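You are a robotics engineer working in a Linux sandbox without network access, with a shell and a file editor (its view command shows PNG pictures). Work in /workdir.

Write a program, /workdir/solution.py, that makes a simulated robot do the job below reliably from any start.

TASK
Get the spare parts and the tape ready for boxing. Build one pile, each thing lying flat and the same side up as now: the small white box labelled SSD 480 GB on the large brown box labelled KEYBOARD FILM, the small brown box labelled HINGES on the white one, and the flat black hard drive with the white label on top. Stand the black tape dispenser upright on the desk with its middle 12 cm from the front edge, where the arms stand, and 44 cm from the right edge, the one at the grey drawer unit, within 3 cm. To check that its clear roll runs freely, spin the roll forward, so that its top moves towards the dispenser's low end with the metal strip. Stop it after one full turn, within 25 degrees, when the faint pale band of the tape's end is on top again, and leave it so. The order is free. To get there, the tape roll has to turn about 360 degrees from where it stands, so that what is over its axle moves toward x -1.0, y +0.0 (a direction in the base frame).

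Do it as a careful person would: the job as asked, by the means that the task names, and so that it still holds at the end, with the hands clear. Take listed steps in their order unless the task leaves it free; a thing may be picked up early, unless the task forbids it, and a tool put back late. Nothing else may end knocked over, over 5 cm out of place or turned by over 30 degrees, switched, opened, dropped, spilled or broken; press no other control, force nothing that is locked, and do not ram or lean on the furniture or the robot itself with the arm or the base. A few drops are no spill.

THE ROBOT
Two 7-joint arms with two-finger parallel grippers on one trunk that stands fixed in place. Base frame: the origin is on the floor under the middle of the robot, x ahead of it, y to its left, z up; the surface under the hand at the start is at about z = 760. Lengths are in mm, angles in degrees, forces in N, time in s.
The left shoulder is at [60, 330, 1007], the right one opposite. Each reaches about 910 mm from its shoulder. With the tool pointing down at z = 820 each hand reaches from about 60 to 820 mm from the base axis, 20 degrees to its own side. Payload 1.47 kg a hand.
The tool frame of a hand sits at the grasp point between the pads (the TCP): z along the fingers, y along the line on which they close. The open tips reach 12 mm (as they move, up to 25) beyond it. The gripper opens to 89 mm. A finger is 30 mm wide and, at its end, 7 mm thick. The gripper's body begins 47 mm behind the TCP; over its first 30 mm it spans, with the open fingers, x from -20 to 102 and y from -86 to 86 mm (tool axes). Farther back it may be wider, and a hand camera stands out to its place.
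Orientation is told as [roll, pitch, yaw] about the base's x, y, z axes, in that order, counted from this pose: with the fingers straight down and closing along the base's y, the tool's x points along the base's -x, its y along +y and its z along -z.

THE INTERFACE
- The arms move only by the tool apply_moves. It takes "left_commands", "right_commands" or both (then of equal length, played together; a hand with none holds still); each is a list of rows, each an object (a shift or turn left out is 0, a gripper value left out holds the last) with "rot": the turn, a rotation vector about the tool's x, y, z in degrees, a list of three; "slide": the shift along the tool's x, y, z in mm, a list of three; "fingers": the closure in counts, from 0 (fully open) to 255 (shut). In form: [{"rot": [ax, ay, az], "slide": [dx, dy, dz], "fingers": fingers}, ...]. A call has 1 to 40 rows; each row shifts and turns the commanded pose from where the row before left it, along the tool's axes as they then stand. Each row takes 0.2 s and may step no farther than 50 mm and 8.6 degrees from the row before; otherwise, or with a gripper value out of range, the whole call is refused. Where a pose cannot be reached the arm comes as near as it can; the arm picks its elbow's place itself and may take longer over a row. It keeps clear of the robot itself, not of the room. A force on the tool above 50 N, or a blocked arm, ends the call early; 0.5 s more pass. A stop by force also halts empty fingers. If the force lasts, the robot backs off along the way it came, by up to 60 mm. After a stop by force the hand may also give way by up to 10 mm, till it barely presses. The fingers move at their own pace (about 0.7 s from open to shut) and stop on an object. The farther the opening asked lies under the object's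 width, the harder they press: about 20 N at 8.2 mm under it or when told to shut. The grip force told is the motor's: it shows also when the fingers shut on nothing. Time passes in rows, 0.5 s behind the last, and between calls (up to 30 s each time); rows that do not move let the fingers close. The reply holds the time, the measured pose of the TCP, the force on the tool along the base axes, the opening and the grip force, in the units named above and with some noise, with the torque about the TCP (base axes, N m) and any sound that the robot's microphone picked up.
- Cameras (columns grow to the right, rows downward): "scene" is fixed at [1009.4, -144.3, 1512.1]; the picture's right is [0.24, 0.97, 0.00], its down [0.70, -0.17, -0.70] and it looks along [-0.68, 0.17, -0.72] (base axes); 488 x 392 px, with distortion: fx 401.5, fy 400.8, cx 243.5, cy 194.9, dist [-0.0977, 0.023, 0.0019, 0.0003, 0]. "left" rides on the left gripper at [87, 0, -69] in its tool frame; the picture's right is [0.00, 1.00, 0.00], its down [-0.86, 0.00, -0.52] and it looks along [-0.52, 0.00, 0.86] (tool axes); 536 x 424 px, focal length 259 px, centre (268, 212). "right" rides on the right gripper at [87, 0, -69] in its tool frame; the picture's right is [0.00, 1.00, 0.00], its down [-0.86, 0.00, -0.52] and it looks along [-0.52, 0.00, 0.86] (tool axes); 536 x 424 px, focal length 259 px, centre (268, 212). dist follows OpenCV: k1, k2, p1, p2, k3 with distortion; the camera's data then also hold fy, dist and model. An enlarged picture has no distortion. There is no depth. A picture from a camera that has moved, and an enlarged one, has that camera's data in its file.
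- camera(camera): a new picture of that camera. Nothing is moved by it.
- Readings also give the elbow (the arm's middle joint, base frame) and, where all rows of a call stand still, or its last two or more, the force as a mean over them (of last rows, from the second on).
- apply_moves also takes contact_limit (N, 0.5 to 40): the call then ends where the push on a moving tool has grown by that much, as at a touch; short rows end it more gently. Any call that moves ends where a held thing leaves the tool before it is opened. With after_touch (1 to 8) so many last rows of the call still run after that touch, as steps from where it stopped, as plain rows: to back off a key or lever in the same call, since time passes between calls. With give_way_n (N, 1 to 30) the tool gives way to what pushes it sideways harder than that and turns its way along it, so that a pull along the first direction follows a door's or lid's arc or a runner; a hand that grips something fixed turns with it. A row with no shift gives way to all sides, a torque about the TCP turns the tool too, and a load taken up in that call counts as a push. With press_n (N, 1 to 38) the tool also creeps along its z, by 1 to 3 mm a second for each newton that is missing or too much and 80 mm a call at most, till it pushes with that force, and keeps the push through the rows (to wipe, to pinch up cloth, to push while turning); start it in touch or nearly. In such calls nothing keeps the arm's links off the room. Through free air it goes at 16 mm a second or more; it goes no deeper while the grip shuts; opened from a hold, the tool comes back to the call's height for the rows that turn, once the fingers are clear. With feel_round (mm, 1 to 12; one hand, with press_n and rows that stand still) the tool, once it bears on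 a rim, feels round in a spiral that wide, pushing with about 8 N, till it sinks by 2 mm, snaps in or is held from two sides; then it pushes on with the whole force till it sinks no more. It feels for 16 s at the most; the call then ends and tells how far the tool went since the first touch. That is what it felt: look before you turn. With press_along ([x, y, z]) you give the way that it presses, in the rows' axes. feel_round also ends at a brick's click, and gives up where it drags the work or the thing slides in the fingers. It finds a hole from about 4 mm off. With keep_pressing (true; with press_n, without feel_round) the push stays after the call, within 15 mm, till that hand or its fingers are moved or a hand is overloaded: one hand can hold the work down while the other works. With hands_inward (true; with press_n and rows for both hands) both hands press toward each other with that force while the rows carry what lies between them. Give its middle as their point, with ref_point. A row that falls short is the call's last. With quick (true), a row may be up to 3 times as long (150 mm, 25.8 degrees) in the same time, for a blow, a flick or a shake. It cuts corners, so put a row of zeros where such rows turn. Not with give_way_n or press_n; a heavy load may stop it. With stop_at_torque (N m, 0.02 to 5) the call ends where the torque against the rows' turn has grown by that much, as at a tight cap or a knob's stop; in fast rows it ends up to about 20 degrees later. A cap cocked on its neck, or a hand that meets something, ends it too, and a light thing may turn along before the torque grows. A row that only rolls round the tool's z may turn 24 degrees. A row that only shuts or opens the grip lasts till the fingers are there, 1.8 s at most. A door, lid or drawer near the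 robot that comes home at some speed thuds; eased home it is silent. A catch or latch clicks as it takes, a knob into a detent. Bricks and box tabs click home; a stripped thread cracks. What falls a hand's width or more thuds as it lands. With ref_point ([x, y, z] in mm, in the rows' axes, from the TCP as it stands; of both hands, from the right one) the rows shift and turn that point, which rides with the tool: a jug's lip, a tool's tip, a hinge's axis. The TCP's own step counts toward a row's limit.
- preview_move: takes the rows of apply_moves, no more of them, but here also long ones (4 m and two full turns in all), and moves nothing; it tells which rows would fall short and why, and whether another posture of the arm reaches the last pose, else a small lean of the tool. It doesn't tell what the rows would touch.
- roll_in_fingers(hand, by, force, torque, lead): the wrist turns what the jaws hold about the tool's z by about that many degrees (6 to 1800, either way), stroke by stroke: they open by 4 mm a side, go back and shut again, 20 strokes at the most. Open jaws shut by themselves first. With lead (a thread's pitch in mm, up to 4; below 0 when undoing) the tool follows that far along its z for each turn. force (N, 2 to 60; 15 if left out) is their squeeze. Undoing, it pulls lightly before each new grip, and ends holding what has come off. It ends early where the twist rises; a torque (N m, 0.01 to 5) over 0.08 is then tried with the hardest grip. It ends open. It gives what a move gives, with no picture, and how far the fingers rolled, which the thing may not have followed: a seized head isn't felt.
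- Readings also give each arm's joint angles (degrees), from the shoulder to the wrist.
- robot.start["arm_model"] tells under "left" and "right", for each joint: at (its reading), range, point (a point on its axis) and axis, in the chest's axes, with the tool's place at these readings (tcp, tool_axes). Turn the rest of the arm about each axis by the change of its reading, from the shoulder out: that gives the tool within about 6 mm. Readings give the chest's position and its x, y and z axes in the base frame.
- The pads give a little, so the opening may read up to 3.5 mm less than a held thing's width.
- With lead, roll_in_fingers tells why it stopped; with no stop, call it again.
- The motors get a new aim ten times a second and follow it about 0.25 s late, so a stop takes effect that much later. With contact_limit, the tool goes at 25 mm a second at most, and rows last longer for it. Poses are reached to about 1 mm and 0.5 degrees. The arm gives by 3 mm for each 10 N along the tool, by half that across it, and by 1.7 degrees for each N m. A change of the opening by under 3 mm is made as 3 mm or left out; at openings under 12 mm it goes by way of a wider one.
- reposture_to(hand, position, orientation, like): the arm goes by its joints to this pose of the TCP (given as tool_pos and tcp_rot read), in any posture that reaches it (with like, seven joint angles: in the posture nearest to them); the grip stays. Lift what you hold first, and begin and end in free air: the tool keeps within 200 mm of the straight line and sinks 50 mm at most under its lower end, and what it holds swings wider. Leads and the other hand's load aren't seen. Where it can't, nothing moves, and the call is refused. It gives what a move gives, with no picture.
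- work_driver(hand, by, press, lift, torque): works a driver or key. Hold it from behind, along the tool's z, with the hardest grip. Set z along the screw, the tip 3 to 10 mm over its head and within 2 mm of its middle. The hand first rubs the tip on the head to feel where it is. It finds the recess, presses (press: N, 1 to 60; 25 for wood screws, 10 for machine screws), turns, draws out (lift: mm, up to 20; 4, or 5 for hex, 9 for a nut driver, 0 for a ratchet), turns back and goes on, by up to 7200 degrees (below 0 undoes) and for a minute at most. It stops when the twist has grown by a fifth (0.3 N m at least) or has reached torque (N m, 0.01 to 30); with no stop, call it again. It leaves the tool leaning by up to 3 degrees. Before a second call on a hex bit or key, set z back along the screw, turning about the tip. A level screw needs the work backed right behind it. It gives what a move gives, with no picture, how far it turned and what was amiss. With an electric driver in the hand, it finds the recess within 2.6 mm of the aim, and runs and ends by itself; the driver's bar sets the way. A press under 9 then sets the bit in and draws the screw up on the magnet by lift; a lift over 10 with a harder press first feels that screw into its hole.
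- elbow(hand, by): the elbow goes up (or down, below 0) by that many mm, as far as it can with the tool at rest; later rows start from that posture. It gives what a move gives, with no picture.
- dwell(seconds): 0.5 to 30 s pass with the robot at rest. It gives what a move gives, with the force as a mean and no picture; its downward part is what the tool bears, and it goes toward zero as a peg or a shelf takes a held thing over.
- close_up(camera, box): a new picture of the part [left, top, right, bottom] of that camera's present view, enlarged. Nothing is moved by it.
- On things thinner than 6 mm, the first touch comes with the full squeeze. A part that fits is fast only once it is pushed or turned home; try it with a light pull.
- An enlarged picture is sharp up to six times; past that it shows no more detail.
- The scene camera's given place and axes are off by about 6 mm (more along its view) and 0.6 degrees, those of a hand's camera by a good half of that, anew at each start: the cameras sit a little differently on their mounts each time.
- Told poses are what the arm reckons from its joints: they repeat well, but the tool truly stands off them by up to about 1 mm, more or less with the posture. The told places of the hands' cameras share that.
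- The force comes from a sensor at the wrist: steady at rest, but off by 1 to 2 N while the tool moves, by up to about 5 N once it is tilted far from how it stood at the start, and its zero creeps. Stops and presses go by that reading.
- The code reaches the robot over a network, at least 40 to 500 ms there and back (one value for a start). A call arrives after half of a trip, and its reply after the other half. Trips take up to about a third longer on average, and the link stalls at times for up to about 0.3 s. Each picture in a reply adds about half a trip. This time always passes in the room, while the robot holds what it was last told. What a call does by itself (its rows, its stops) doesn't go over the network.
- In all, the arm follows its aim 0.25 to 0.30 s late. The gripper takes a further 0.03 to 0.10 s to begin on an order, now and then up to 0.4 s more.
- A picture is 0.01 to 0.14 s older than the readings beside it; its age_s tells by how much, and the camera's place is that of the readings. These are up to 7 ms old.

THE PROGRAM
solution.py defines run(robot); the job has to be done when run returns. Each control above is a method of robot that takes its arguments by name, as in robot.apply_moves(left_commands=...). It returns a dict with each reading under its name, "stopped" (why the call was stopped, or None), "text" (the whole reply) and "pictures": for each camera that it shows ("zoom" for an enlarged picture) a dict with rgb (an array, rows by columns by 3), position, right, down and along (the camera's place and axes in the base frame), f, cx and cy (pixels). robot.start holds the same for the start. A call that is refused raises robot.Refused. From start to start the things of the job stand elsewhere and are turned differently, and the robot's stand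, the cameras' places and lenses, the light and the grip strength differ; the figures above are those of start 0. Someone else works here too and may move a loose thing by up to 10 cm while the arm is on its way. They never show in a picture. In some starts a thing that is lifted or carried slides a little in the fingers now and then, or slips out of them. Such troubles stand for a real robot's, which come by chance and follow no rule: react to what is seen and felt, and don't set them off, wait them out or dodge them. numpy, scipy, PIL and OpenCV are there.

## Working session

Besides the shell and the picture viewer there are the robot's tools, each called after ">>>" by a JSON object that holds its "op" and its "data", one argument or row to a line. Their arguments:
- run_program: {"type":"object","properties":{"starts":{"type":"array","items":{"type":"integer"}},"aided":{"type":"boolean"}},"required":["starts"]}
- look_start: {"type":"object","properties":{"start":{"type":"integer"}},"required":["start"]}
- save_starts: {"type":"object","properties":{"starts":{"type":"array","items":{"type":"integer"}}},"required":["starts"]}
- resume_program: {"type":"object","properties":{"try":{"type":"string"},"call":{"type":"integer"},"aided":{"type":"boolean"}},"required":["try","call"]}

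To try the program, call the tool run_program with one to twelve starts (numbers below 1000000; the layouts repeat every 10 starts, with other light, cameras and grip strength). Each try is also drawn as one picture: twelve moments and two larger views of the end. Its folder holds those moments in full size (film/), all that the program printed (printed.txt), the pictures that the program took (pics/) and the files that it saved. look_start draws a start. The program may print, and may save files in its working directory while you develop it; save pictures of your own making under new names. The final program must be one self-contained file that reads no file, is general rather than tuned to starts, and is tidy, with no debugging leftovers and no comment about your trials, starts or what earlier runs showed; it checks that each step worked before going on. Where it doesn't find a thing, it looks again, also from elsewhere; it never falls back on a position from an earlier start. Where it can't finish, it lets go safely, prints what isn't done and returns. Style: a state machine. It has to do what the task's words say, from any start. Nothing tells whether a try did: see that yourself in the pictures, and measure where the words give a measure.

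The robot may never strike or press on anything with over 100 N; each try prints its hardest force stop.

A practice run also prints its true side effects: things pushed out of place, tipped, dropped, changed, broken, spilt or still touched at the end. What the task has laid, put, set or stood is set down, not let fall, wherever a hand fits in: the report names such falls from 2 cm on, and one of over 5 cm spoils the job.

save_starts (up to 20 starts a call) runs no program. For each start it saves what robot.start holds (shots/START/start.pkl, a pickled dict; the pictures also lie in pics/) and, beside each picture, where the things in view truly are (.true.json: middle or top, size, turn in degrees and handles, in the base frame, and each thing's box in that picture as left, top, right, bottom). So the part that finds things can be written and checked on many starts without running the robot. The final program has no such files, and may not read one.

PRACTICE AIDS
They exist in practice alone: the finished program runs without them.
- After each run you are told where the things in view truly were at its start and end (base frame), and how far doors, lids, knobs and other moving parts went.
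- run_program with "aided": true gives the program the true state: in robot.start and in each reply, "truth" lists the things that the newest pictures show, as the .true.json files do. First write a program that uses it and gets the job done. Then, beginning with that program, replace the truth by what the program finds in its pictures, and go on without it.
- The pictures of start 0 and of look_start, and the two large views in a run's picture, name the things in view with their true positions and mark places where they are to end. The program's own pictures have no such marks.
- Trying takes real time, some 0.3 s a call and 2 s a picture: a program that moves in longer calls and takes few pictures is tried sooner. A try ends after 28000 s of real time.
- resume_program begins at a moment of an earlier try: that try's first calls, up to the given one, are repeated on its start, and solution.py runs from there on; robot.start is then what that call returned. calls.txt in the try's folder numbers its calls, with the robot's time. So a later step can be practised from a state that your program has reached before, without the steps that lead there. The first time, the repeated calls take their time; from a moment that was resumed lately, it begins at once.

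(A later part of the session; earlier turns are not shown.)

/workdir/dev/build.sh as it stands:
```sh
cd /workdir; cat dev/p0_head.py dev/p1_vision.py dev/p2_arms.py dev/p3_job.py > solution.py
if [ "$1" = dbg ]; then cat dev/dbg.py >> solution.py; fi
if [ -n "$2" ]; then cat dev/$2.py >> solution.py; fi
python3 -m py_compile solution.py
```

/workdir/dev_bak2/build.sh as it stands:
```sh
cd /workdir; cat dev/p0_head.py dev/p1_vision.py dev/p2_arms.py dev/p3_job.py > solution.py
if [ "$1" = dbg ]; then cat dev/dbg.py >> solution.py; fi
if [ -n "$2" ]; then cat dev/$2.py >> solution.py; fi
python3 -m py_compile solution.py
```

```bash
cd /workdir && cat dev/p3_job.py
```

```text
# ---------------------------------------------------------------- planning

# For each thing: the opening to come with, the height of the finger tips over its underside,
# how far from its middle it may be gripped, and how far the hand may lean.
GRIPS = {WHITE: (FULL_GAP, 3.0, 30, 24), SMALL: (FULL_GAP, 16.0, 20, 24),
         DRIVE: (82.0, 0.6, 20, 16), DISPENSER: (FULL_GAP, 55.0, 10, 16)}
WEIGHTS = {WHITE: 0.8, SMALL: 1.4, DRIVE: 1.0, DISPENSER: 7.0}
CARRY_CLEARANCE, GRIP_CLEARANCE = 25.0, 3.0


@dataclass(frozen=True)
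class Grip:
    """How a hand takes a thing across its short side: from which end, how far along, how high, leaning how much."""
    hand: Hand
    flip: int
    along: float
    tips: float
    lean: float

    def pose(self, thing):
        lean = math.radians(self.lean)
        height = self.tips + tip_depth(thing.size[1]) * math.cos(lean) + FINGER_WIDTH / 2 * math.sin(lean)
        pos = thing.to_base([self.along, 0, height])
        return self.hand.wound(Pose(pos, thing.yaw + self.flip, self.lean, thing.tilt))

    def held(self, thing, pose):
        """Where the thing is when the hand holds it at this pose."""
        turned = replace(thing, yaw=pose.yaw - self.flip, tilt=pose.tilt)
        return replace(turned, foot=turned.foot + pose.pos - self.pose(turned).pos)

    def room(self, thing, others):
        """The gap between the open gripper at the thing and what is around; negative if it is out of reach."""
        pose = self.pose(thing)
        if not self.hand.reaches(pose.raised(45)):
            return -1.0
        points = pose.to_base(gripper_points(GRIPS[thing.name][0]))
        over_ground = 99.0 if thing.flat else points[:, 2].min() - thing.bottom
        return min([other.distance(points) for other in others] + [over_ground])


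@dataclass(frozen=True)
class Move:
    """A thing, where it is to go, the grip for that, and the name of the box it goes on, if any."""
    thing: Thing
    target: Thing
    grip: Grip
    base: str


@dataclass(frozen=True)
class Drag:
    """A thing that is to be drawn over the desk: by which hand, from which pose, and along which way."""
    thing: Thing
    hand: Hand
    start: Pose
    way: np.ndarray


def carry_way(move, others):
    """Poses from over the thing to over its target, as low as clears the things on the way."""
    grip, thing = move.grip, move.thing
    start, end = grip.pose(thing), grip.pose(move.target)
    count = 2 + int(math.dist(start.pos, end.pos) / 12 + start.turn_to(end) / 10)
    way = [start.towards(end, share) for share in np.linspace(0, 1, count)]
    heights = []
    for pose in way:
        pose = pose.at_height(min(start.pos[2], end.pos[2]) + CARRY_CLEARANCE)
        points = np.vstack([pose.to_base(gripper_points(thing.size[1])), grip.held(thing, pose).skin()])
        lift = 0.0
        for other in others:
            over = (np.abs(other.to_own(points)[:, :2]) < other.size[:2] / 2 + CARRY_CLEARANCE).all(1)
            if over.any():
                lift = max(lift, other.top + CARRY_CLEARANCE - points[over, 2].min())
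        heights.append(pose.pos[2] + lift)
    steps = np.abs(np.subtract.outer(np.arange(count), np.arange(count)))
    heights = (np.array(heights) - 14.0 * np.maximum(steps - 1, 0)).max(1)
    return [pose.at_height(z) for pose, z in zip(way, heights)]


def can_do(move, others, spare=GRIP_CLEARANCE):
    """Whether the hand fits at both ends of the move, with that much to spare, and reaches all the way."""
    return (min(move.grip.room(move.thing, others), move.grip.room(move.target, others)) > spare
            and all(move.grip.hand.reaches(pose) for pose in carry_way(move, others)))


def plan_move(thing, targets, base, others, hands, failures):
    """The best way to bring the thing to one of the targets, given as (thing there, cost); or None."""
    if any(other.foot[2] > thing.top - 3 and thing.distance(other.skin()) < 3 for other in others):
        return None
    beside = [other for other in others if other.top > targets[0][0].foot[2] + 3]
    targets = [(target, cost) for target, cost in targets if all(o.distance(target.skin()) > 6 for o in beside)]
    _, tips, slack, most_lean = GRIPS[thing.name]
    heights = [tips] if thing.flat else [tips + more for more in (-2, 4, 9) if tips + more < thing.size[2] - 6]
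    options = []
    for grip in itertools.starmap(Grip, itertools.product(
            hands, (0, 180), np.linspace(-slack, slack, 5), heights, range(0, most_lean + 1, 8))):
        room = grip.room(thing, others)
        if room <= GRIP_CLEARANCE:
            continue
        hand, start = grip.hand, grip.pose(thing)
        slant = math.degrees(math.acos(min(1.0, -start.axes[2, 2])))
        awkwardness = (slant + 0.4 * abs(grip.along) + grip.tips + 1.5 * max(0.0, 14 - room) + hand.stretch(start) / 100
                       + abs(hand.wrist_turn(start) - 180) / 60 + 15 * failures[thing.name, hand.name, grip.flip])
        for target, cost in targets:
            end = grip.pose(target)
            if hand.reaches(end.raised(45)):
                cost += awkwardness + abs(end.yaw - start.yaw) / 60 + hand.stretch(end) / 100
                options.append((cost, Move(thing, target, grip, base)))
    options.sort(key=lambda option: option[0])
    return next((move for _, move in options if can_do(move, others)), None)


def drags(thing, others, hands):
    """The ways in which finger tips on a flat thing's top can draw it clear of the others, the shortest first."""
    def gaps(way):
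        return np.array([other.distance(thing.skin() + way + 2 * UP) for other in others] + [99.0])

    def fits(hand, *poses):
        points = np.vstack([pose.to_base(gripper_points(0)) for pose in poses])
        return all(hand.reaches(pose.raised(45)) for pose in poses) and all(o.distance(points) > 6 for o in others)

    least = np.minimum(gaps(np.zeros(3)), 6) - 1
    for length in (30, 50, 70):
        ways = [length * turn_z(thing.yaw + heading)[:, 0] for heading in range(0, 360, 30)]
        for way in sorted(ways, key=lambda way: -gaps(way).min()):
            if all((gaps(share * way) > least).all() for share in (0.25, 0.5, 0.75, 1)):
                spot = thing.foot + 15 * way / length + UP * (thing.size[2] + tip_depth(0))
                starts = [(hand, Pose(spot, thing.yaw + turn)) for hand in hands for turn in range(0, 360, 15)]
                starts.sort(key=lambda start: start[0].stretch(start[1]) + abs(start[0].wrist_turn(start[1]) - 180))
                yield from itertools.islice((Drag(thing, hand, start, way) for hand, start in starts
                                             if fits(hand, start, start.shifted(way))), 1)


# ---------------------------------------------------------------- the job

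TRAVEL_HEIGHT, SWIVEL_HEIGHT = 175.0, 290.0
PILE_TOLERANCE, STAND_TOLERANCE, SPIN_TOLERANCE = 14.0, 20.0, 7.0
LONGEST_STROKE = 42.0
MOST_TRIES, MOST_SETBACKS, MOST_STEPS = 8, 20, 300
# Where the left hand looks from (x, y, height over the desk, yaw); the right hand's places mirror these.
STATIONS = ((500, 500, 320, 90), (520, 300, 240, 120), (600, 200, 320, 180), (520, 100, 320, 270))
OTHER_STATIONS = ((420, 560, 380, 100), (600, 380, 300, 200), (430, 200, 300, 300), (620, 120, 240, 230))
PARK = (400, 520, 320, 287)


class State(Enum):
    SURVEY = auto()
    FEEL_DESK = auto()
    CHOOSE = auto()
    APPROACH = auto()
    GRASP = auto()
    CARRY = auto()
    SET_DOWN = auto()
    DRAG_CLEAR = auto()
    CHECK_PLACE = auto()
    READ_ROLL = auto()
    STROKE_ROLL = auto()
    SEEK_BAND = auto()
    INSPECT = auto()
    RECOVER = auto()
    FINISH = auto()


class Job:
    """The state machine. Each state is the method of its name, and returns the next state."""

    def __init__(self, robot):
        self.robot = robot
        self.readings = dict(robot.start)
        self.hands = [Hand(robot, name, self.readings) for name in ("left", "right")]
        self.hand, self.holding, self.tare = self.hands[1], False, 0.0
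        self.move, self.drag, self.subject = None, None, None
        self.first_views = [self.view(hand, robot.start["pictures"][hand.name]) for hand in self.hands]
        self.desk, self.desk_felt = None, False
        self.things, self.lost, self.missing, self.fallen = {}, set(SIZES), set(), set()
        self.turned, self.spun, self.band_seen, self.inspected = 0.0, False, False, False
        self.tries, self.failures = Counter(), Counter()

    def run(self):
        state, setbacks = State.SURVEY, 0
        for _ in range(MOST_STEPS):
            if state is State.FINISH or setbacks >= MOST_SETBACKS:
                break
            try:
                state = getattr(self, state.name.lower())()
            except (Trouble, self.robot.Refused) as trouble:
                print(f"{state.name}: {trouble}")
                state, setbacks = State.RECOVER, setbacks + 1
        self.finish()

    # ---- looking

    def view(self, hand, picture):
        solids = [points for other in self.hands for points in other.blocks(whole=other is not hand)]
        if self.holding:
            load = self.move.grip.held(self.move.thing, self.hand.pose)
            solids.append(load.corners() + 3 * CUBE @ turn_z(load.yaw).T)
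        return View(picture, hand.lens, solids)

    def picture(self, hand):
        return self.view(hand, self.robot.camera(camera=hand.name)["pictures"][hand.name])

    def close_up(self, hand, whole, point, radius):
        """An enlarged view of what lies within the radius of the point in the whole view."""
        height, width = whole.light.shape
        half = np.array([width / height, 1.0]) * np.clip(
            whole.focus * radius / np.linalg.norm(point - whole.eye), height / 10, height / 2 - 2)
        middle = np.clip(whole.project(point), half, np.array([width, height]) - half)
        box = [int(value) for value in np.r_[middle - half, middle + half]]
        return self.view(hand, self.robot.close_up(camera=hand.name, box=box)["pictures"]["zoom"])

    def obstacles(self, name):
        """All but the named thing and the one in hand; a lost thing counts where it was last seen."""
        in_hand = self.move.thing.name if self.holding else None
        return [thing for key, thing in self.things.items() if key not in (name, in_hand)]

    def others(self, name):
        return [thing for thing in self.obstacles(name) if thing.name not in self.lost]

    def covered(self, name):
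        return name in self.things and bool(self.things[name].riders(self.others(name)))

    def well_shown(self, name, views):
        thing = self.things[name]
        close = [view for view in views if np.linalg.norm(view.eye - thing.foot) < 420]
        if name == LARGE:
            return bool(close) and shown_share(thing, close, ()) > 0.8
        return bool(close) and shown_share(thing, close, self.others(name)) > 0.9

    def refresh(self, views, names, radius=170.0):
        """Follows the named things and all that the views show well; those not found count as lost.

        The large box comes first, as it takes the pile along, and then the pile from the top down,
        as the thing on top vouches for the boxes that it hides.
        """
        for name in (LARGE, DISPENSER, DRIVE, SMALL, WHITE):
            if name != LARGE and self.covered(name):
                self.lost.discard(name)
            elif name in names or self.known(name) and self.well_shown(name, views):
                if name != LARGE and LARGE in self.lost and name in self.on_large():
                    continue
                group = locate(name, self.things.get(name), self.others(name), views, self.desk, radius,
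                               name in self.fallen)
                self.things.update((thing.name, thing) for thing in group or ())
                self.lost = self.lost - {name} if group else self.lost | {name}
        self.missing &= self.lost
        return self.known(*names)

    def on_large(self):
        return [thing.name for thing in self.things[LARGE].riders(self.others(LARGE))] if LARGE in self.things else []

    def examine(self, name):
        """Looks at a thing from above and at a slant, with whichever hand gets there most easily."""
        thing, views = self.things[name], []
        for turns, back, lean in (((0, 180), 0, 0.0), ((45, 135, 225, 315), 90, -15.0)):
            options = []
            for hand, turn in itertools.product(self.hands, turns):
                yaw = thing.yaw + turn
                ideal = Pose(thing.foot - back * turn_z(yaw)[:, 0], yaw, lean).at_height(self.over(thing.top))
                pose = hand.within_reach(ideal)
                effort = (5 * np.linalg.norm(pose.pos - ideal.pos) + 300 * (hand is not self.hand)
                          + abs(hand.wrist_turn(pose) - hand.wrist_turn(hand.pose)) + 1000 * (not hand.reaches(pose)))
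                options.append((effort, hand, pose))
            self.hover(*min(options, key=lambda option: option[0])[1:], thing.top)
            views.append(self.picture(self.hand))
        self.refresh(views, [name])

    # ---- moving

    @property
    def desk_z(self):
        return self.desk.z if self.desk else NOMINAL_DESK_Z

    def station(self, hand, place, lean=0.0):
        x, y, height, yaw = place
        return hand.within_reach(Pose(np.array([x, hand.side * y, self.desk_z + height]), hand.side * yaw, lean))

    def travel(self, hand, pose):
        hand.rise(self.desk_z + TRAVEL_HEIGHT)
        hand.tuck_elbow(self.desk_z + SWIVEL_HEIGHT)
        hand.swing(pose)

    def park(self, hand):
        """Takes the hand out of the way, to where its camera overlooks the desk between the open fingers."""
        pose = self.station(hand, PARK, lean=-25.0)
        if not hand.is_at(pose, 5.0):
            self.travel(hand, pose)
        if hand.gap < 10:
            hand.set_gap(FULL_GAP)

    def over(self, top):
        return max(top + 110, self.desk_z + TRAVEL_HEIGHT)

    def hover(self, hand, pose, top):
        """Parks the other hand and brings this one to where it sees what is under the pose."""
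        self.hand = hand
        self.park(self.idle_hand)
        self.travel(hand, hand.within_reach(pose.at_height(self.over(top))))

    @property
    def idle_hand(self):
        return next(hand for hand in self.hands if hand is not self.hand)

    # ---- what is done and what is to do

    def known(self, *names):
        return all(name in self.things and name not in self.lost for name in names)

    def in_pile(self, name):
        if name == LARGE:
            return self.known(LARGE)
        base = PILE[PILE.index(name) - 1]
        if not (self.known(name) and self.in_pile(base)):
            return False
        thing, under = self.things[name], self.things[base]
        return thing.rests_on(under) and thing.apart(under) < PILE_TOLERANCE * (2 if self.covered(name) else 1)

    def stand(self, aside=0.0):
        """The dispenser at its place, with its low end towards the robot."""
< truncated lines 321-405 >
...poses = [Pose(spot + UP * 50, 180.0) for spot in self.free_spots(None)]
        for pose in sorted(filter(hand.reaches, poses), key=hand.stretch)[:3]:
            self.hover(hand, pose, self.desk.z)
            under = pose.at_height(self.desk.z).to_base(lattice((-25, 25, 6), (-65, 65, 14), (0, 0, 1)))
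            if (mean_look("wood", under, [self.picture(hand)], ()) or 0) < 0.7:
                continue
            hand.swing(pose)
            if hand.lower(self.desk.z + tip_depth(hand.gap) - 12, 12.0, 3.0):
                error = hand.pos[2] - tip_depth(hand.gap) - self.desk.z
                if abs(error) < 12 and calibrate(self.first_views, self.desk.z + error, 0.01):
                    self.desk = replace(self.desk, corner=self.desk.corner + error * UP)
                    self.things = {k: replace(t, foot=t.foot + error * UP) for k, t in self.things.items()}
                    break
        return State.CHOOSE

    def choose(self):
        """Takes the next step that can be done now: the pile from the bottom up, the dispenser, the roll."""
        if not self.desk_felt:
            return State.FEEL_DESK
        if self.lost - self.missing:
            return State.SURVEY
        pending = [name for name in PILE[1:] if not self.in_pile(name)][:1] if self.known(LARGE) else []
        pending += [] if self.stands() else [DISPENSER]
        pending = [name for name in pending if self.known(name) and self.tries[name] < MOST_TRIES]
        self.move = next(filter(None, itertools.chain(
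            (self.plan(self.things[name], *self.targets(name), self.others(name)) for name in pending),
            (self.plan_detour(name) for name in pending))), None)
        self.drag = None if self.move else next(filter(None, map(self.plan_drag, pending)), None)
        if self.move or self.drag:
            self.subject, self.inspected = (self.move or self.drag).thing.name, False
            self.tries[self.subject] += 1
            self.spun &= self.subject != DISPENSER
            return State.APPROACH if self.move else State.DRAG_CLEAR
        if self.known(DISPENSER) and not self.spun:
            self.subject, self.inspected = DISPENSER, False
            return State.READ_ROLL
        return State.FINISH if self.inspected else State.INSPECT

    def approach(self):
        """Looks at the thing from above, and again with the fingers just over it."""
        grip, thing = self.move.grip, self.move.thing
        hand, name = grip.hand, thing.name
        self.hover(hand, grip.pose(thing), thing.top)
        hand.set_gap(GRIPS[name][0])
        for close in (False, True):
            found = self.refresh([self.picture(hand)], [name])
            seen = self.things[name]
            seen = replace(seen, yaw=thing.yaw + wrap(seen.yaw - thing.yaw, 180))
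            self.move = replace(self.move, thing=seen)
            if not found or seen.apart(thing) > (4 if close else 20) or not can_do(self.move, self.others(name), 0.5):
                print(f"The {name} or a thing near it is not where it was; planning anew.")
                hand.rise(self.desk.z + TRAVEL_HEIGHT)
                return State.CHOOSE
            thing, pose = seen, grip.pose(seen)
            hand.go(pose.raised(thing.size[2] - grip.tips + 12), speed=150.0, within=1.0 if close else 3.0)
        return State.GRASP

    def grasp(self):
        """Lowers the fingers beside the thing and shuts them on it."""
        grip, thing, hand = self.move.grip, self.move.thing, self.hand
        pose, width = grip.pose(thing), thing.size[1]
        self.tare = hand.read("ft_force")[2]
        if thing.name == DRIVE and thing.flat:
            # The tips go out as they shut, so they feel for what the drive lies on and draw back by that much.
            back = grip.tips + tip_depth(width) - tip_depth(hand.gap)
            fits = hand.lower(pose.pos[2] - back - 4, 10.0, 2.5) and hand.pos[2] < pose.pos[2] - back + 3.5
            if fits:
                hand.shift(back * UP, 20.0)
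        else:
            hand.shift(pose.pos - hand.told_pos, 20.0, contact_limit=4.0)
            fits = (hand.pos - pose.pos) @ pose.up < 3
        if not fits:
            raise Trouble(f"the fingers did not get down beside the {thing.name}")
        hand.set_gap(width - 12)
        if not self.has_hold():
            raise Trouble(f"the fingers did not shut on the {thing.name}")
        self.holding = True
        self.fallen.discard(thing.name)
        return State.CARRY

    def has_hold(self):
        return abs(self.hand.gap - self.move.thing.size[1] + 1.5) < 4.5 and self.hand.read("finger_force") > 4

    def load_touches(self):
        """Whether something other than the hand bears the load, or pushes it up."""
        return self.hand.read("ft_force")[2] - self.tare + WEIGHTS[self.move.thing.name] > 3.5

    def check_hold(self):
        if not self.has_hold():
            raise Trouble(f"the {self.move.thing.name} has slipped from the fingers")

    def aim_anew(self):
        """Looks at the pile past the load and from the idle hand; if it has been moved, the target follows it."""
        move, hand = self.move, self.hand
        if move.base is None:
            return False
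        old = self.things[LARGE]
        views = [self.picture(hand), self.close_up(self.idle_hand, self.picture(self.idle_hand), old.foot, 190.0)]
        group = locate(LARGE, old, self.others(LARGE), views, self.desk)
        if group is None:
            self.lost.add(LARGE)
            raise Trouble(f"the {LARGE} is no longer where it was")
        if group[0].apart(old) < 6:
            if not stays(self.things[move.base], views, self.others(move.base)):
                self.lost.add(move.base)
                raise Trouble(f"the {move.base} is no longer where it was")
            return False
        print("The pile has been moved; following it.")
        self.things.update((thing.name, thing) for thing in group)
        self.move = replace(move, thing=move.grip.held(move.thing, hand.pose),
                            target=move.target.carried(old, group[0]))
        if not can_do(self.move, self.obstacles(move.thing.name)):
            raise Trouble("the pile is now out of this grip's reach")
        return True

    def carry(self):
        """Lifts the thing and brings it over its target."""
        way = carry_way(self.move, self.obstacles(self.move.thing.name))
        for poses, speed in ((way[:1], 60.0), (way, 120.0)):
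            stopped = self.hand.follow(poses, speed)
            self.check_hold()
            if stopped or self.load_touches():
                raise Trouble(f"the {self.move.thing.name} does not hang free in the fingers")
        if not self.hand.is_at(way[-1], 4.0):
            self.hand.go(way[-1], speed=60.0)
        return State.CARRY if self.aim_anew() else State.SET_DOWN

    def lower_onto(self, target):
        """Lowers the held thing till it rests; tells whether it does so at the height expected."""
        hand, z = self.hand, self.move.grip.pose(target).pos[2]
        touched = hand.lower(z + 8, 25.0, 3.0) or hand.lower(z - 6, 8.0, 3.0)
        if touched and self.has_hold() and hand.pos[2] > z + 3:
            # A thing that hangs askew in the fingers touches early, and is eased flat.
            hand.lower(z, 8.0, 9.0)
        self.check_hold()
        return touched and hand.pos[2] < z + target.size[2] - self.move.grip.tips + 2

    def let_go(self, target):
        hand = self.hand
        hand.set_gap(GRIPS[target.name][0])
        self.holding = False
        self.things[target.name] = target
        hand.shift((target.top + tip_depth(hand.gap) + 20 - hand.pos[2]) * UP, 60.0)

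    def set_down(self):
        """Lowers the thing till it rests, and lets go only if what it goes on is still under it."""
        rests = self.lower_onto(self.move.target)
        if self.aim_anew():
            return State.CARRY
        if not rests:
            raise Trouble(f"the {self.move.thing.name} did not come to rest at the height expected")
        self.let_go(self.move.target)
        return State.CHECK_PLACE

    def drag_clear(self):
        """Draws a thing away from its neighbour with the finger tips on its top."""
        drag, name = self.drag, self.subject
        self.hover(drag.hand, drag.start, drag.thing.top)
        if not self.refresh([self.picture(drag.hand)], [name]) or self.things[name].apart(drag.thing) > 8:
            return State.CHOOSE
        moved = drag.hand.stroke(drag.start, drag.way, 5.0)
        self.things[name] = drag.thing.changed(moved[:2])
        return State.CHECK_PLACE

    def check_place(self):
        """Looks where the thing last worked on really is."""
        name, self.subject = self.subject, None
        self.examine(name)
        return State.CHOOSE

    def over_roll(self):
        """The pose in which the shut fingers' tips touch the top of the roll."""
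        thing = self.things[DISPENSER]
        return Pose(thing.to_base(roll_point(0, 0)) + tip_depth(0) * UP, thing.yaw + 180)

    def count_by_band(self, view):
        """Where the band shows about as far round as the strokes add up to, it corrects their count."""
        thing = self.things[DISPENSER]
        band = band_angle(thing, self.close_up(self.hand, view, thing.to_base(AXLE), 50.0))
        self.band_seen = band is not None and abs(wrap(band - self.turned)) < 60
        if self.band_seen:
            self.turned += wrap(band - self.turned)
        self.spun = abs(self.turned - 360) < SPIN_TOLERANCE

    def read_roll(self):
        """Looks from behind whether the dispenser is still in place, and how far its roll has turned."""
        hand = min(self.hands, key=lambda hand: hand.stretch(self.over_roll()))
        self.hover(hand, self.over_roll(), self.things[DISPENSER].top)
        old, view = self.things[DISPENSER], self.picture(hand)
        if not self.refresh([view], [DISPENSER]) or old.apart(self.things[DISPENSER]) > 8:
            return State.CHOOSE
        self.count_by_band(view)
        if not self.spun:
            return State.STROKE_ROLL
        return State.CHOOSE if self.band_seen else State.SEEK_BAND

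    def stroke_roll(self):
        """Draws the flat finger tips lightly over the top of the roll, which turns with them."""
        length = math.radians(np.clip(360 - self.turned, -LONGEST_STROKE, LONGEST_STROKE)) * ROLL_RADIUS
        forward = -self.things[DISPENSER].axes[:, 0]
        moved = self.hand.stroke(self.over_roll().shifted(-length / 2 * forward), length * forward, 3.0)
        self.turned += math.degrees(moved @ forward / ROLL_RADIUS)
        return State.READ_ROLL

    def seek_band(self):
        """The strokes add up to a full turn, but the band has not shown: looks for it from other places."""
        start, backward = self.hand.pose, self.things[DISPENSER].axes[:, 0]
        for by in (-40, 30):
            self.hand.go(self.hand.within_reach(start.shifted(by * backward)))
            self.count_by_band(self.picture(self.hand))
            if self.band_seen:
                break
        return State.CHOOSE

    def inspect(self):
        """With both hands clear, a last look from either side at the pile and at the dispenser."""
        self.inspected = True
        for hand in self.hands:
            self.park(hand)
        wholes = [self.picture(hand) for hand in self.hands]
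        for names in ([name for name in PILE if self.in_pile(name)], [DISPENSER] * self.known(DISPENSER)):
            if names:
                middle = self.things[names[0]].foot + 50 * UP
                views = [self.close_up(hand, whole, middle, 150.0) for hand, whole in zip(self.hands, wholes)]
                self.lost |= {name for name in (names[0], names[-1])
                              if not stays(self.things[name], views, self.others(name))}
        return State.CHOOSE

    def under_hand(self):
        """The load's place if it came straight down on the desk."""
        return self.move.grip.held(self.move.thing, self.hand.pose).laid(self.desk.z)

    def put_aside(self):
        """Sets the load down: where it stands already, or where it came from, or on a free spot."""
        grip, name, hand = self.move.grip, self.move.thing.name, self.hand
        origin, obstacles = self.things[name], self.obstacles(name)

        def vacant(place):
            return all(other.distance(place.skin() + 4 * UP) > 2 for other in obstacles)

        move = None
        if not (self.load_touches() and vacant(self.under_hand())):
            spots = [origin.foot] * origin.flat + self.free_spots(name)
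            places = [Thing(name, spot, origin.yaw + turn) for spot in spots for turn in (0, 180)]
            moves = (Move(grip.held(origin, hand.pose), place, grip, None) for place in filter(vacant, places))
            move = next((move for move in moves if can_do(move, obstacles)), None)
        if move:
            extra = 20.0 * self.load_touches()
            hand.go(*(pose.raised(extra) for pose in carry_way(move, obstacles)), speed=100.0)
        hand.lower(self.desk.z, 12.0, 3.0)
        self.let_go(move.target if move else self.under_hand())

    def free_hand(self):
        """Leaves the working hand empty, open and clear of everything."""
        hand = self.hand
        if self.holding and self.has_hold():
            self.put_aside()
        elif self.holding:
            self.holding = False
            self.things[self.move.thing.name] = self.under_hand()
            self.lost.add(self.move.thing.name)
        if hand.gap > 10:
            hand.set_gap(FULL_GAP)
        hand.rise(self.desk_z + TRAVEL_HEIGHT + 30)
        hand.set_gap(FULL_GAP)

    def recover(self):
        """After trouble: frees the hand, so that the thing last worked on can be looked at again."""
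        self.free_hand()
        if self.subject is None:
            return State.CHOOSE if self.desk else State.SURVEY
        if self.move:
            self.failures[self.subject, self.hand.name, self.move.grip.flip] += 1
            self.fallen.add(self.subject)
        return State.CHECK_PLACE

    def finish(self):
        """Takes the hands clear and tells what is not done."""
        for action in (self.free_hand, lambda: self.park(self.hand), lambda: self.park(self.idle_hand)):
            try:
                action()
            except (Trouble, self.robot.Refused) as trouble:
                print(f"FINISH: {trouble}")
        undone = [f"the {name} is not on the {base}" for base, name in zip(PILE, PILE[1:]) if not self.in_pile(name)]
        undone += [] if self.desk and self.stands() else ["the tape dispenser is not at its place"]
        undone += [] if self.spun else ["the roll has not made its one turn"]
        undone += [] if self.band_seen or not self.spun else ["the roll's band was not seen on top"]
        print("Not done: " + "; ".join(undone) + "." if undone else "The job is done.")


def run(robot):
    Job(robot).run()
```

```bash
cd /workdir && sh dev/build.sh dbg && wc -l solution.py && cat dev/dbg.py
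```

```text
1718 solution.py

# ---- development logging (not part of the final program)
import time as _t, pickle as _pk
_LOG=open('log.txt','w')
_p=print
def log(*a):
    _p(*a,file=_LOG); _LOG.flush()
def print(*a):
    log('PRINT',*a); _p(*a)
np.set_printoptions(suppress=True,precision=1,linewidth=200)
_NAME={200:LARGE,120:WHITE,90:SMALL,70:DRIVE,74:DISPENSER}
_TRUE={}; _VIEWS=[]; _J=[None]
def _note(rep):
    for t in rep.get('truth') or []:
        if t['name'] in('spares box','hard drive','tape dispenser'):
            n=_NAME.get(int(round(t['size'][0])),t['name']); new=(np.array(t['centre']),t['yaw']+(90 if n in(DRIVE,DISPENSER) else 0),t['tilt'])
            if n in _TRUE and (np.abs(_TRUE[n][0]-new[0]).max()>2 or abs(wrap(_TRUE[n][1]-new[1]))>2 or abs(_TRUE[n][2]-new[2])>1): log('      TRUE moved',n,_TRUE[n],'->',new)
            _TRUE[n]=new
        if t['name']=='tape roll': _TRUE['roll']=t['now']
class _Proxy:
    def __init__(s,r): s.r=r; s.start=r.start; s.Refused=r.Refused; _note(r.start)
    def __getattr__(s,k):
        f=getattr(s.r,k)
        def g(**kw):
            rep=f(**kw); _note(rep)
            if k=='apply_moves':
                h='left' if 'left_commands' in kw else 'right'; o={a:b for a,b in kw.items() if 'commands' not in a}
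                log('    mv',h[0],len(kw[h+'_commands']),o or '',kw[h+'_commands'][0].get('fingers',''),'t',rep['time_s'],rep[h+'_tool_pos'],rep[h+'_tcp_rot'],'F',rep[h+'_ft_force'],'T',rep[h+'_wrist_torque'],'gap',rep[h+'_finger_gap'],rep[h+'_finger_force'],'q',np.round(rep[h+'_joint angles']).astype(int),(rep['stopped'] or '')[:110],[l for l in rep['text'].split('\n') if 'sound' in l or 'heard' in l or 'microphone' in l] or '')
            if k=='reposture_to': log('    repost',kw['hand'],rep['time_s'],np.round(rep[kw['hand']+'_joint angles']).astype(int),rep['stopped'])
            return rep
        return g
def _wrapstate(name):
    f=getattr(Job,name)
    def g(s):
        t=_t.process_time(); log('STATE',name,'t',s.readings['time_s']); r=f(s)
        if name=='choose' and r is State.APPROACH: m=s.move; log('   move',m.thing.name,m.thing.foot,round(m.thing.yaw),'->',m.target.foot,round(m.target.yaw),m.grip.hand.name,m.grip.flip,m.grip.along,m.grip.tips,m.grip.lean,'room %.1f'%m.grip.room(m.thing,s.others(m.thing.name)),'cpu %.1f'%(_t.process_time()-t))
        if name=='choose' and r is State.DRAG_CLEAR: log('   drag',s.drag.thing.name,s.drag.way,s.drag.hand.name,s.drag.start.yaw,'cpu %.1f'%(_t.process_time()-t))
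        if name in('survey','feel_desk'): log('   desk',s.desk,[(h.lens.shift,h.lens.twist*10) for h in s.hands])
        if name in('read_roll','seek_band'): log('   turned %.1f'%s.turned,'true',_TRUE.get('roll'))
        return r
    setattr(Job,name,g)
for _s in State: _wrapstate(_s.name.lower())
def _e(t):
    if t is None: return 'None'
    o='%s %.0f'%(t.foot,t.yaw)+('' if t.flat else ' TILT %s'%np.round(t.tilt))
    if t.name in _TRUE: c,y,_=_TRUE[t.name]; o+=' err %s %.1f'%(t.to_base([0,0,t.size[2]/2])-c,wrap(t.yaw-y,180))
    return o
_locate=locate
def locate(name,old,others,views,desk,*a):
    t=_t.process_time(); r=_locate(name,old,others,views,desk,*a); q=''
    if r:
        b,v,f=edge_tally(r,[o for o in others if o.name not in [x.name for x in r]],views); q='share %.2f'%(b/v)+(' shift %.0f'%old.apart(r[0]) if old else '')
    log('   locate',name,_e(r and r[0]),q,'views',len(views),'#',len(_VIEWS)-1,'cpu %.1f'%(_t.process_time()-t)); return r
_stays=stays
def stays(t,views,others):
    b,v,f=edge_tally([fit_edges(t,views,others,3)],others,views); log('   stays',t.name,_e(t),'share %.2f of %.0f'%(b/max(v,1),v),'#',len(_VIEWS)-1); return _stays(t,views,others)
_band=band_angle
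def band_angle(d,v):
    r=_band(d,v); log('   band',r); _BANDS.append((d.foot,d.yaw,len(_VIEWS)-1,_TRUE.get('roll'),_J[0].turned)); return r
_BANDS=[]
_vi=View.__init__
def _init(s,picture,lens,solids):
    _vi(s,picture,lens,solids); _VIEWS.append((picture,lens,solids,dict(_TRUE)))
View.__init__=_init
def run(robot):
    j=Job(_Proxy(robot)); _J[0]=j
    try: j.run()
    finally:
        log('END',{k:_e(t) for k,t in j.things.items()})
        _pk.dump(dict(views=[(p,id(l),s,t) for p,l,s,t in _VIEWS],lenses={id(h.lens):vars(h.lens) for h in j.hands},bands=_BANDS),open('views.pkl','wb'))
```

>>> {"op": "run_program", "data": {
  "starts": [100,101,102,103,104,105],
  "aided": true
}}

```text
start 100: the program ran to its end; ended at 297 s after 211 calls; force stops 0; side effects: none; picture: runs/023_start100/film.png
truly, at the start (base frame, mm): tape roll middle [598.0, -176.0, 828.0], turned to -0.0 degrees (shut 0.0, open 360.0); spares box middle [431.0, 209.0, 771.0], turned -176.0 degrees; spares box middle [443.0, -1.0, 782.0], turned -170.0 degrees; spares box middle [499.0, 322.0, 780.0], turned 166.0 degrees; hard drive middle [423.0, -326.0, 764.0], turned 79.0 degrees; tape dispenser middle [586.0, -176.0, 810.0], turned -90.0 degrees; bare desk edge top [475.0, -40.0, 760.0], turned -90.0 degrees; old toothbrush middle [760.0, -193.0, 773.0], turned 37.0 degrees
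truly, at the end (base frame, mm): tape roll middle [482.0, -301.0, 828.0], turned to 361.0 degrees (shut 0.0, open 360.0); spares box middle [445.0, -2.0, 816.0], turned -169.0 degrees; spares box middle [443.0, -1.0, 782.0], turned -170.0 degrees; spares box middle [445.0, -3.0, 847.0], turned -170.0 degrees; hard drive middle [448.0, -3.0, 871.0], turned 100.0 degrees; tape dispenser middle [470.0, -300.0, 810.0], turned -90.0 degrees; bare desk edge top [475.0, -40.0, 760.0], turned -90.0 degrees; laptop fan middle [699.0, -448.0, 772.0], turned to -0.0 degrees (shut 0.0, open 360.0); opened laptop middle [717.0, -543.0, 769.0], turned -100.0 degrees
truly, parts that move: tape roll turns from 0 (shut) to 360 (open) degrees: -0 at the start, -0.1 to 361 on the way, 361 at the end; laptop fan turns from 0 (shut) to 360 (open) degrees: -0 at the start, -0 to -0 on the way, -0 at the end; laptop lid turns from 0 (shut) to 130 (open) degrees: 108.5 at the start, 108.5 to 108.5 on the way, 108.5 at the end; top tower drawer slides from 0 (shut) to 95 (open) mm: 0 at the start, 0 to 0 on the way, 0 at the end
The job is done.

start 101: the program ran to its end; ended at 343 s after 217 calls; force stops 0; side effects: none; picture: runs/023_start101/film.png
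truly, at the start (base frame, mm): tape roll middle [577.0, -178.0, 828.0], turned to -0.0 degrees (shut 0.0, open 360.0); spares box middle [534.0, 331.0, 771.0], turned -159.0 degrees; spares box middle [593.0, -30.0, 782.0], turned 10.0 degrees; spares box middle [402.0, 328.0, 780.0], turned -74.0 degrees; hard drive middle [393.0, -190.0, 764.0], turned -120.0 degrees; tape dispenser middle [565.0, -178.0, 810.0], turned -90.0 degrees; bare desk edge top [475.0, -40.0, 760.0], turned -90.0 degrees; screw tray middle [813.0, 210.0, 776.0], turned -109.0 degrees; old toothbrush middle [760.0, -193.0, 773.0], turned 37.0 degrees; touchpad bracket middle [748.0, 2.0, 762.0], turned -94.0 degrees
truly, at the end (base frame, mm): tape roll middle [480.0, -302.0, 828.0], turned to 360.7 degrees (shut 0.0, open 360.0); spares box middle [594.0, -32.0, 816.0], turned -170.0 degrees; spares box middle [593.0, -30.0, 782.0], turned 10.0 degrees; spares box middle [596.0, -32.0, 847.0], turned 10.0 degrees; hard drive middle [593.0, -31.0, 871.0], turned -80.0 degrees; tape dispenser middle [468.0, -302.0, 810.0], turned -90.0 degrees; bare desk edge top [475.0, -40.0, 760.0], turned -90.0 degrees; laptop fan middle [699.0, -448.0, 772.0], turned to -0.0 degrees (shut 0.0, open 360.0); opened laptop middle [717.0, -543.0, 769.0], turned -100.0 degrees; microfibre cloth middle [718.0, 518.0, 763.0], its own corners [[629.0, 600.0, 763.0], [636.0, 434.0, 763.0], [802.0, 438.0, 763.0], [796.0, 604.0, 763.0]], 100% lying open
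truly, parts that move: tape roll turns from 0 (shut) to 360 (open) degrees: -0 at the start, -0.5 to 360.7 on the way, 360.7 at the end; laptop fan turns from 0 (shut) to 360 (open) degrees: -0 at the start, -0 to -0 on the way, -0 at the end; laptop lid turns from 0 (shut) to 130 (open) degrees: 108.5 at the start, 108.5 to 108.5 on the way, 108.5 at the end; top tower drawer slides from 0 (shut) to 95 (open) mm: 0 at the start, 0 to 0 on the way, 0 at the end; fourth tower drawer slides from 0 (shut) to 95 (open) mm: 0 at the start, 0 to 0 on the way, 0 at the end
The job is done.

start 102: the program ran to its end; ended at 330 s after 229 calls; force stops 0; side effects: none; picture: runs/023_start102/film.png
truly, at the start (base frame, mm): tape roll middle [616.0, -265.0, 828.0], turned to -0.0 degrees (shut 0.0, open 360.0); spares box middle [499.0, 329.0, 771.0], turned 27.0 degrees; spares box middle [584.0, -2.0, 782.0], turned -88.0 degrees; spares box middle [448.0, 82.0, 780.0], turned 111.0 degrees; hard drive middle [404.0, -213.0, 764.0], turned 47.0 degrees; tape dispenser middle [604.0, -265.0, 810.0], turned -90.0 degrees; bare desk edge top [475.0, -90.0, 760.0], turned -90.0 degrees
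truly, at the end (base frame, mm): tape roll middle [482.0, -350.0, 828.0], turned to 361.0 degrees (shut 0.0, open 360.0); spares box middle [586.0, -3.0, 816.0], turned 91.0 degrees; spares box middle [584.0, -2.0, 782.0], turned -88.0 degrees; spares box middle [587.0, -3.0, 847.0], turned 92.0 degrees; hard drive middle [586.0, -2.0, 871.0], turned 2.0 degrees; tape dispenser middle [470.0, -350.0, 810.0], turned -90.0 degrees; bare desk edge top [475.0, -90.0, 760.0], turned -90.0 degrees; laptop fan middle [699.0, -498.0, 772.0], turned to -0.0 degrees (shut 0.0, open 360.0); opened laptop middle [717.0, -593.0, 769.0], turned -100.0 degrees
truly, parts that move: tape roll turns from 0 (shut) to 360 (open) degrees: -0 at the start, -0.1 to 361 on the way, 361 at the end; laptop fan turns from 0 (shut) to 360 (open) degrees: -0 at the start, -0 to -0 on the way, -0 at the end; laptop lid turns from 0 (shut) to 130 (open) degrees: 108.5 at the start, 108.5 to 108.5 on the way, 108.5 at the end; top tower drawer slides from 0 (shut) to 95 (open) mm: 0 at the start, 0 to 0 on the way, 0 at the end; fourth tower drawer slides from 0 (shut) to 95 (open) mm: 0 at the start, 0 to 0 on the way, 0 at the end; second tower drawer slides from 0 (shut) to 95 (open) mm: 56 at the start, 56 to 56 on the way, 56 at the end; third tower drawer slides from 0 (shut) to 95 (open) mm: 0 at the start, 0 to 0 on the way, 0 at the end
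CARRY: the hard drive has slipped from the fingers
The job is done.

start 103: the program ran to its end; ended at 325 s after 213 calls; force stops 0; side effects: none; picture: runs/023_start103/film.png
truly, at the start (base frame, mm): tape roll middle [616.0, -197.0, 828.0], turned to -0.0 degrees (shut 0.0, open 360.0); spares box middle [580.0, 377.0, 771.0], turned -53.0 degrees; spares box middle [597.0, 26.0, 782.0], turned 172.0 degrees; spares box middle [432.0, 144.0, 780.0], turned 98.0 degrees; hard drive middle [481.0, -191.0, 764.0], turned -15.0 degrees; tape dispenser middle [604.0, -197.0, 810.0], turned -90.0 degrees; bare desk edge top [525.0, -40.0, 760.0], turned -90.0 degrees; old toothbrush middle [810.0, -193.0, 773.0], turned 37.0 degrees; touchpad bracket middle [798.0, 2.0, 762.0], turned -94.0 degrees; keyboard ribbon middle [868.0, -135.0, 772.0], its own corners [[818.0, -122.0, 765.0], [818.0, -146.0, 769.0], [918.0, -149.0, 770.0], [920.0, -125.0, 770.0]], 100% lying open; laptop fan middle [749.0, -448.0, 772.0], turned to -0.0 degrees (shut 0.0, open 360.0); red precision screwdriver middle [891.0, -271.0, 769.0], turned 86.0 degrees
truly, at the end (base frame, mm): tape roll middle [532.0, -298.0, 828.0], turned to 362.3 degrees (shut 0.0, open 360.0); spares box middle [597.0, 25.0, 816.0], turned -8.0 degrees; spares box middle [597.0, 26.0, 782.0], turned 172.0 degrees; spares box middle [598.0, 24.0, 847.0], turned 172.0 degrees; hard drive middle [601.0, 24.0, 871.0], turned 83.0 degrees; tape dispenser middle [520.0, -298.0, 810.0], turned -90.0 degrees; bare desk edge top [525.0, -40.0, 760.0], turned -90.0 degrees
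truly, parts that move: tape roll turns from 0 (shut) to 360 (open) degrees: -0 at the start, -0.4 to 362.3 on the way, 362.3 at the end; laptop fan turns from 0 (shut) to 360 (open) degrees: -0 at the start, -0 to -0 on the way, -0 at the end; laptop lid turns from 0 (shut) to 130 (open) degrees: 108.5 at the start, 108.5 to 108.5 on the way, 108.5 at the end; fourth tower drawer slides from 0 (shut) to 95 (open) mm: 0 at the start, 0 to 0 on the way, 0 at the end
The job is done.

start 104: the program ran to its end; ended at 364 s after 216 calls; force stops 0; side effects: none; picture: runs/023_start104/film.png
truly, at the start (base frame, mm): tape roll middle [709.0, -230.0, 828.0], turned to -0.0 degrees (shut 0.0, open 360.0); spares box middle [637.0, 337.0, 771.0], turned -11.0 degrees; spares box middle [548.0, -30.0, 782.0], turned 83.0 degrees; spares box middle [588.0, 182.0, 780.0], turned 145.0 degrees; hard drive middle [537.0, -220.0, 764.0], turned 156.0 degrees; tape dispenser middle [697.0, -230.0, 810.0], turned -90.0 degrees
truly, at the end (base frame, mm): tape roll middle [592.0, -296.0, 828.0], turned to 361.2 degrees (shut 0.0, open 360.0); spares box middle [548.0, -31.0, 816.0], turned -97.0 degrees; spares box middle [548.0, -30.0, 782.0], turned 83.0 degrees; spares box middle [548.0, -31.0, 847.0], turned 83.0 degrees; hard drive middle [552.0, -38.0, 871.0], turned 173.0 degrees; tape dispenser middle [580.0, -297.0, 810.0], turned -85.0 degrees
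truly, parts that move: tape roll turns from 0 (shut) to 360 (open) degrees: -0 at the start, -0.2 to 361.2 on the way, 361.2 at the end; laptop fan turns from 0 (shut) to 360 (open) degrees: -0 at the start, -0 to -0 on the way, -0 at the end; laptop lid turns from 0 (shut) to 130 (open) degrees: 108.5 at the start, 108.5 to 108.5 on the way, 108.5 at the end
The pile has been moved; following it.
CARRY: the tape dispenser does not hang free in the fingers
The job is done.

start 105: the program ran to its end; ended at 365 s after 218 calls; force stops 0; side effects: none; picture: runs/023_start105/film.png
truly, at the start (base frame, mm): tape roll middle [710.0, -157.0, 828.0], turned to -0.0 degrees (shut 0.0, open 360.0); spares box middle [522.0, 332.0, 771.0], turned 151.0 degrees; spares box middle [693.0, 28.0, 782.0], turned 67.0 degrees; spares box middle [519.0, 77.0, 780.0], turned -133.0 degrees; hard drive middle [550.0, -199.0, 764.0], turned 165.0 degrees; tape dispenser middle [698.0, -157.0, 810.0], turned -90.0 degrees; bare desk edge top [575.0, -40.0, 760.0], turned -90.0 degrees
truly, at the end (base frame, mm): tape roll middle [584.0, -297.0, 828.0], turned to 362.1 degrees (shut 0.0, open 360.0); spares box middle [693.0, 27.0, 816.0], turned 157.0 degrees; spares box middle [693.0, 28.0, 782.0], turned 67.0 degrees; spares box middle [693.0, 27.0, 847.0], turned 158.0 degrees; hard drive middle [691.0, 29.0, 871.0], turned 68.0 degrees; tape dispenser middle [572.0, -297.0, 810.0], turned -90.0 degrees; bare desk edge top [575.0, -40.0, 760.0], turned -90.0 degrees
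truly, parts that move: tape roll turns from 0 (shut) to 360 (open) degrees: -0 at the start, -0 to 362.1 on the way, 362.1 at the end; laptop fan turns from 0 (shut) to 360 (open) degrees: -0 at the start, -0 to -0 on the way, -0 at the end; laptop lid turns from 0 (shut) to 130 (open) degrees: 108.5 at the start, 108.5 to 108.5 on the way, 108.5 at the end
The SSD box or a thing near it is not where it was; planning anew.
The job is done.
```

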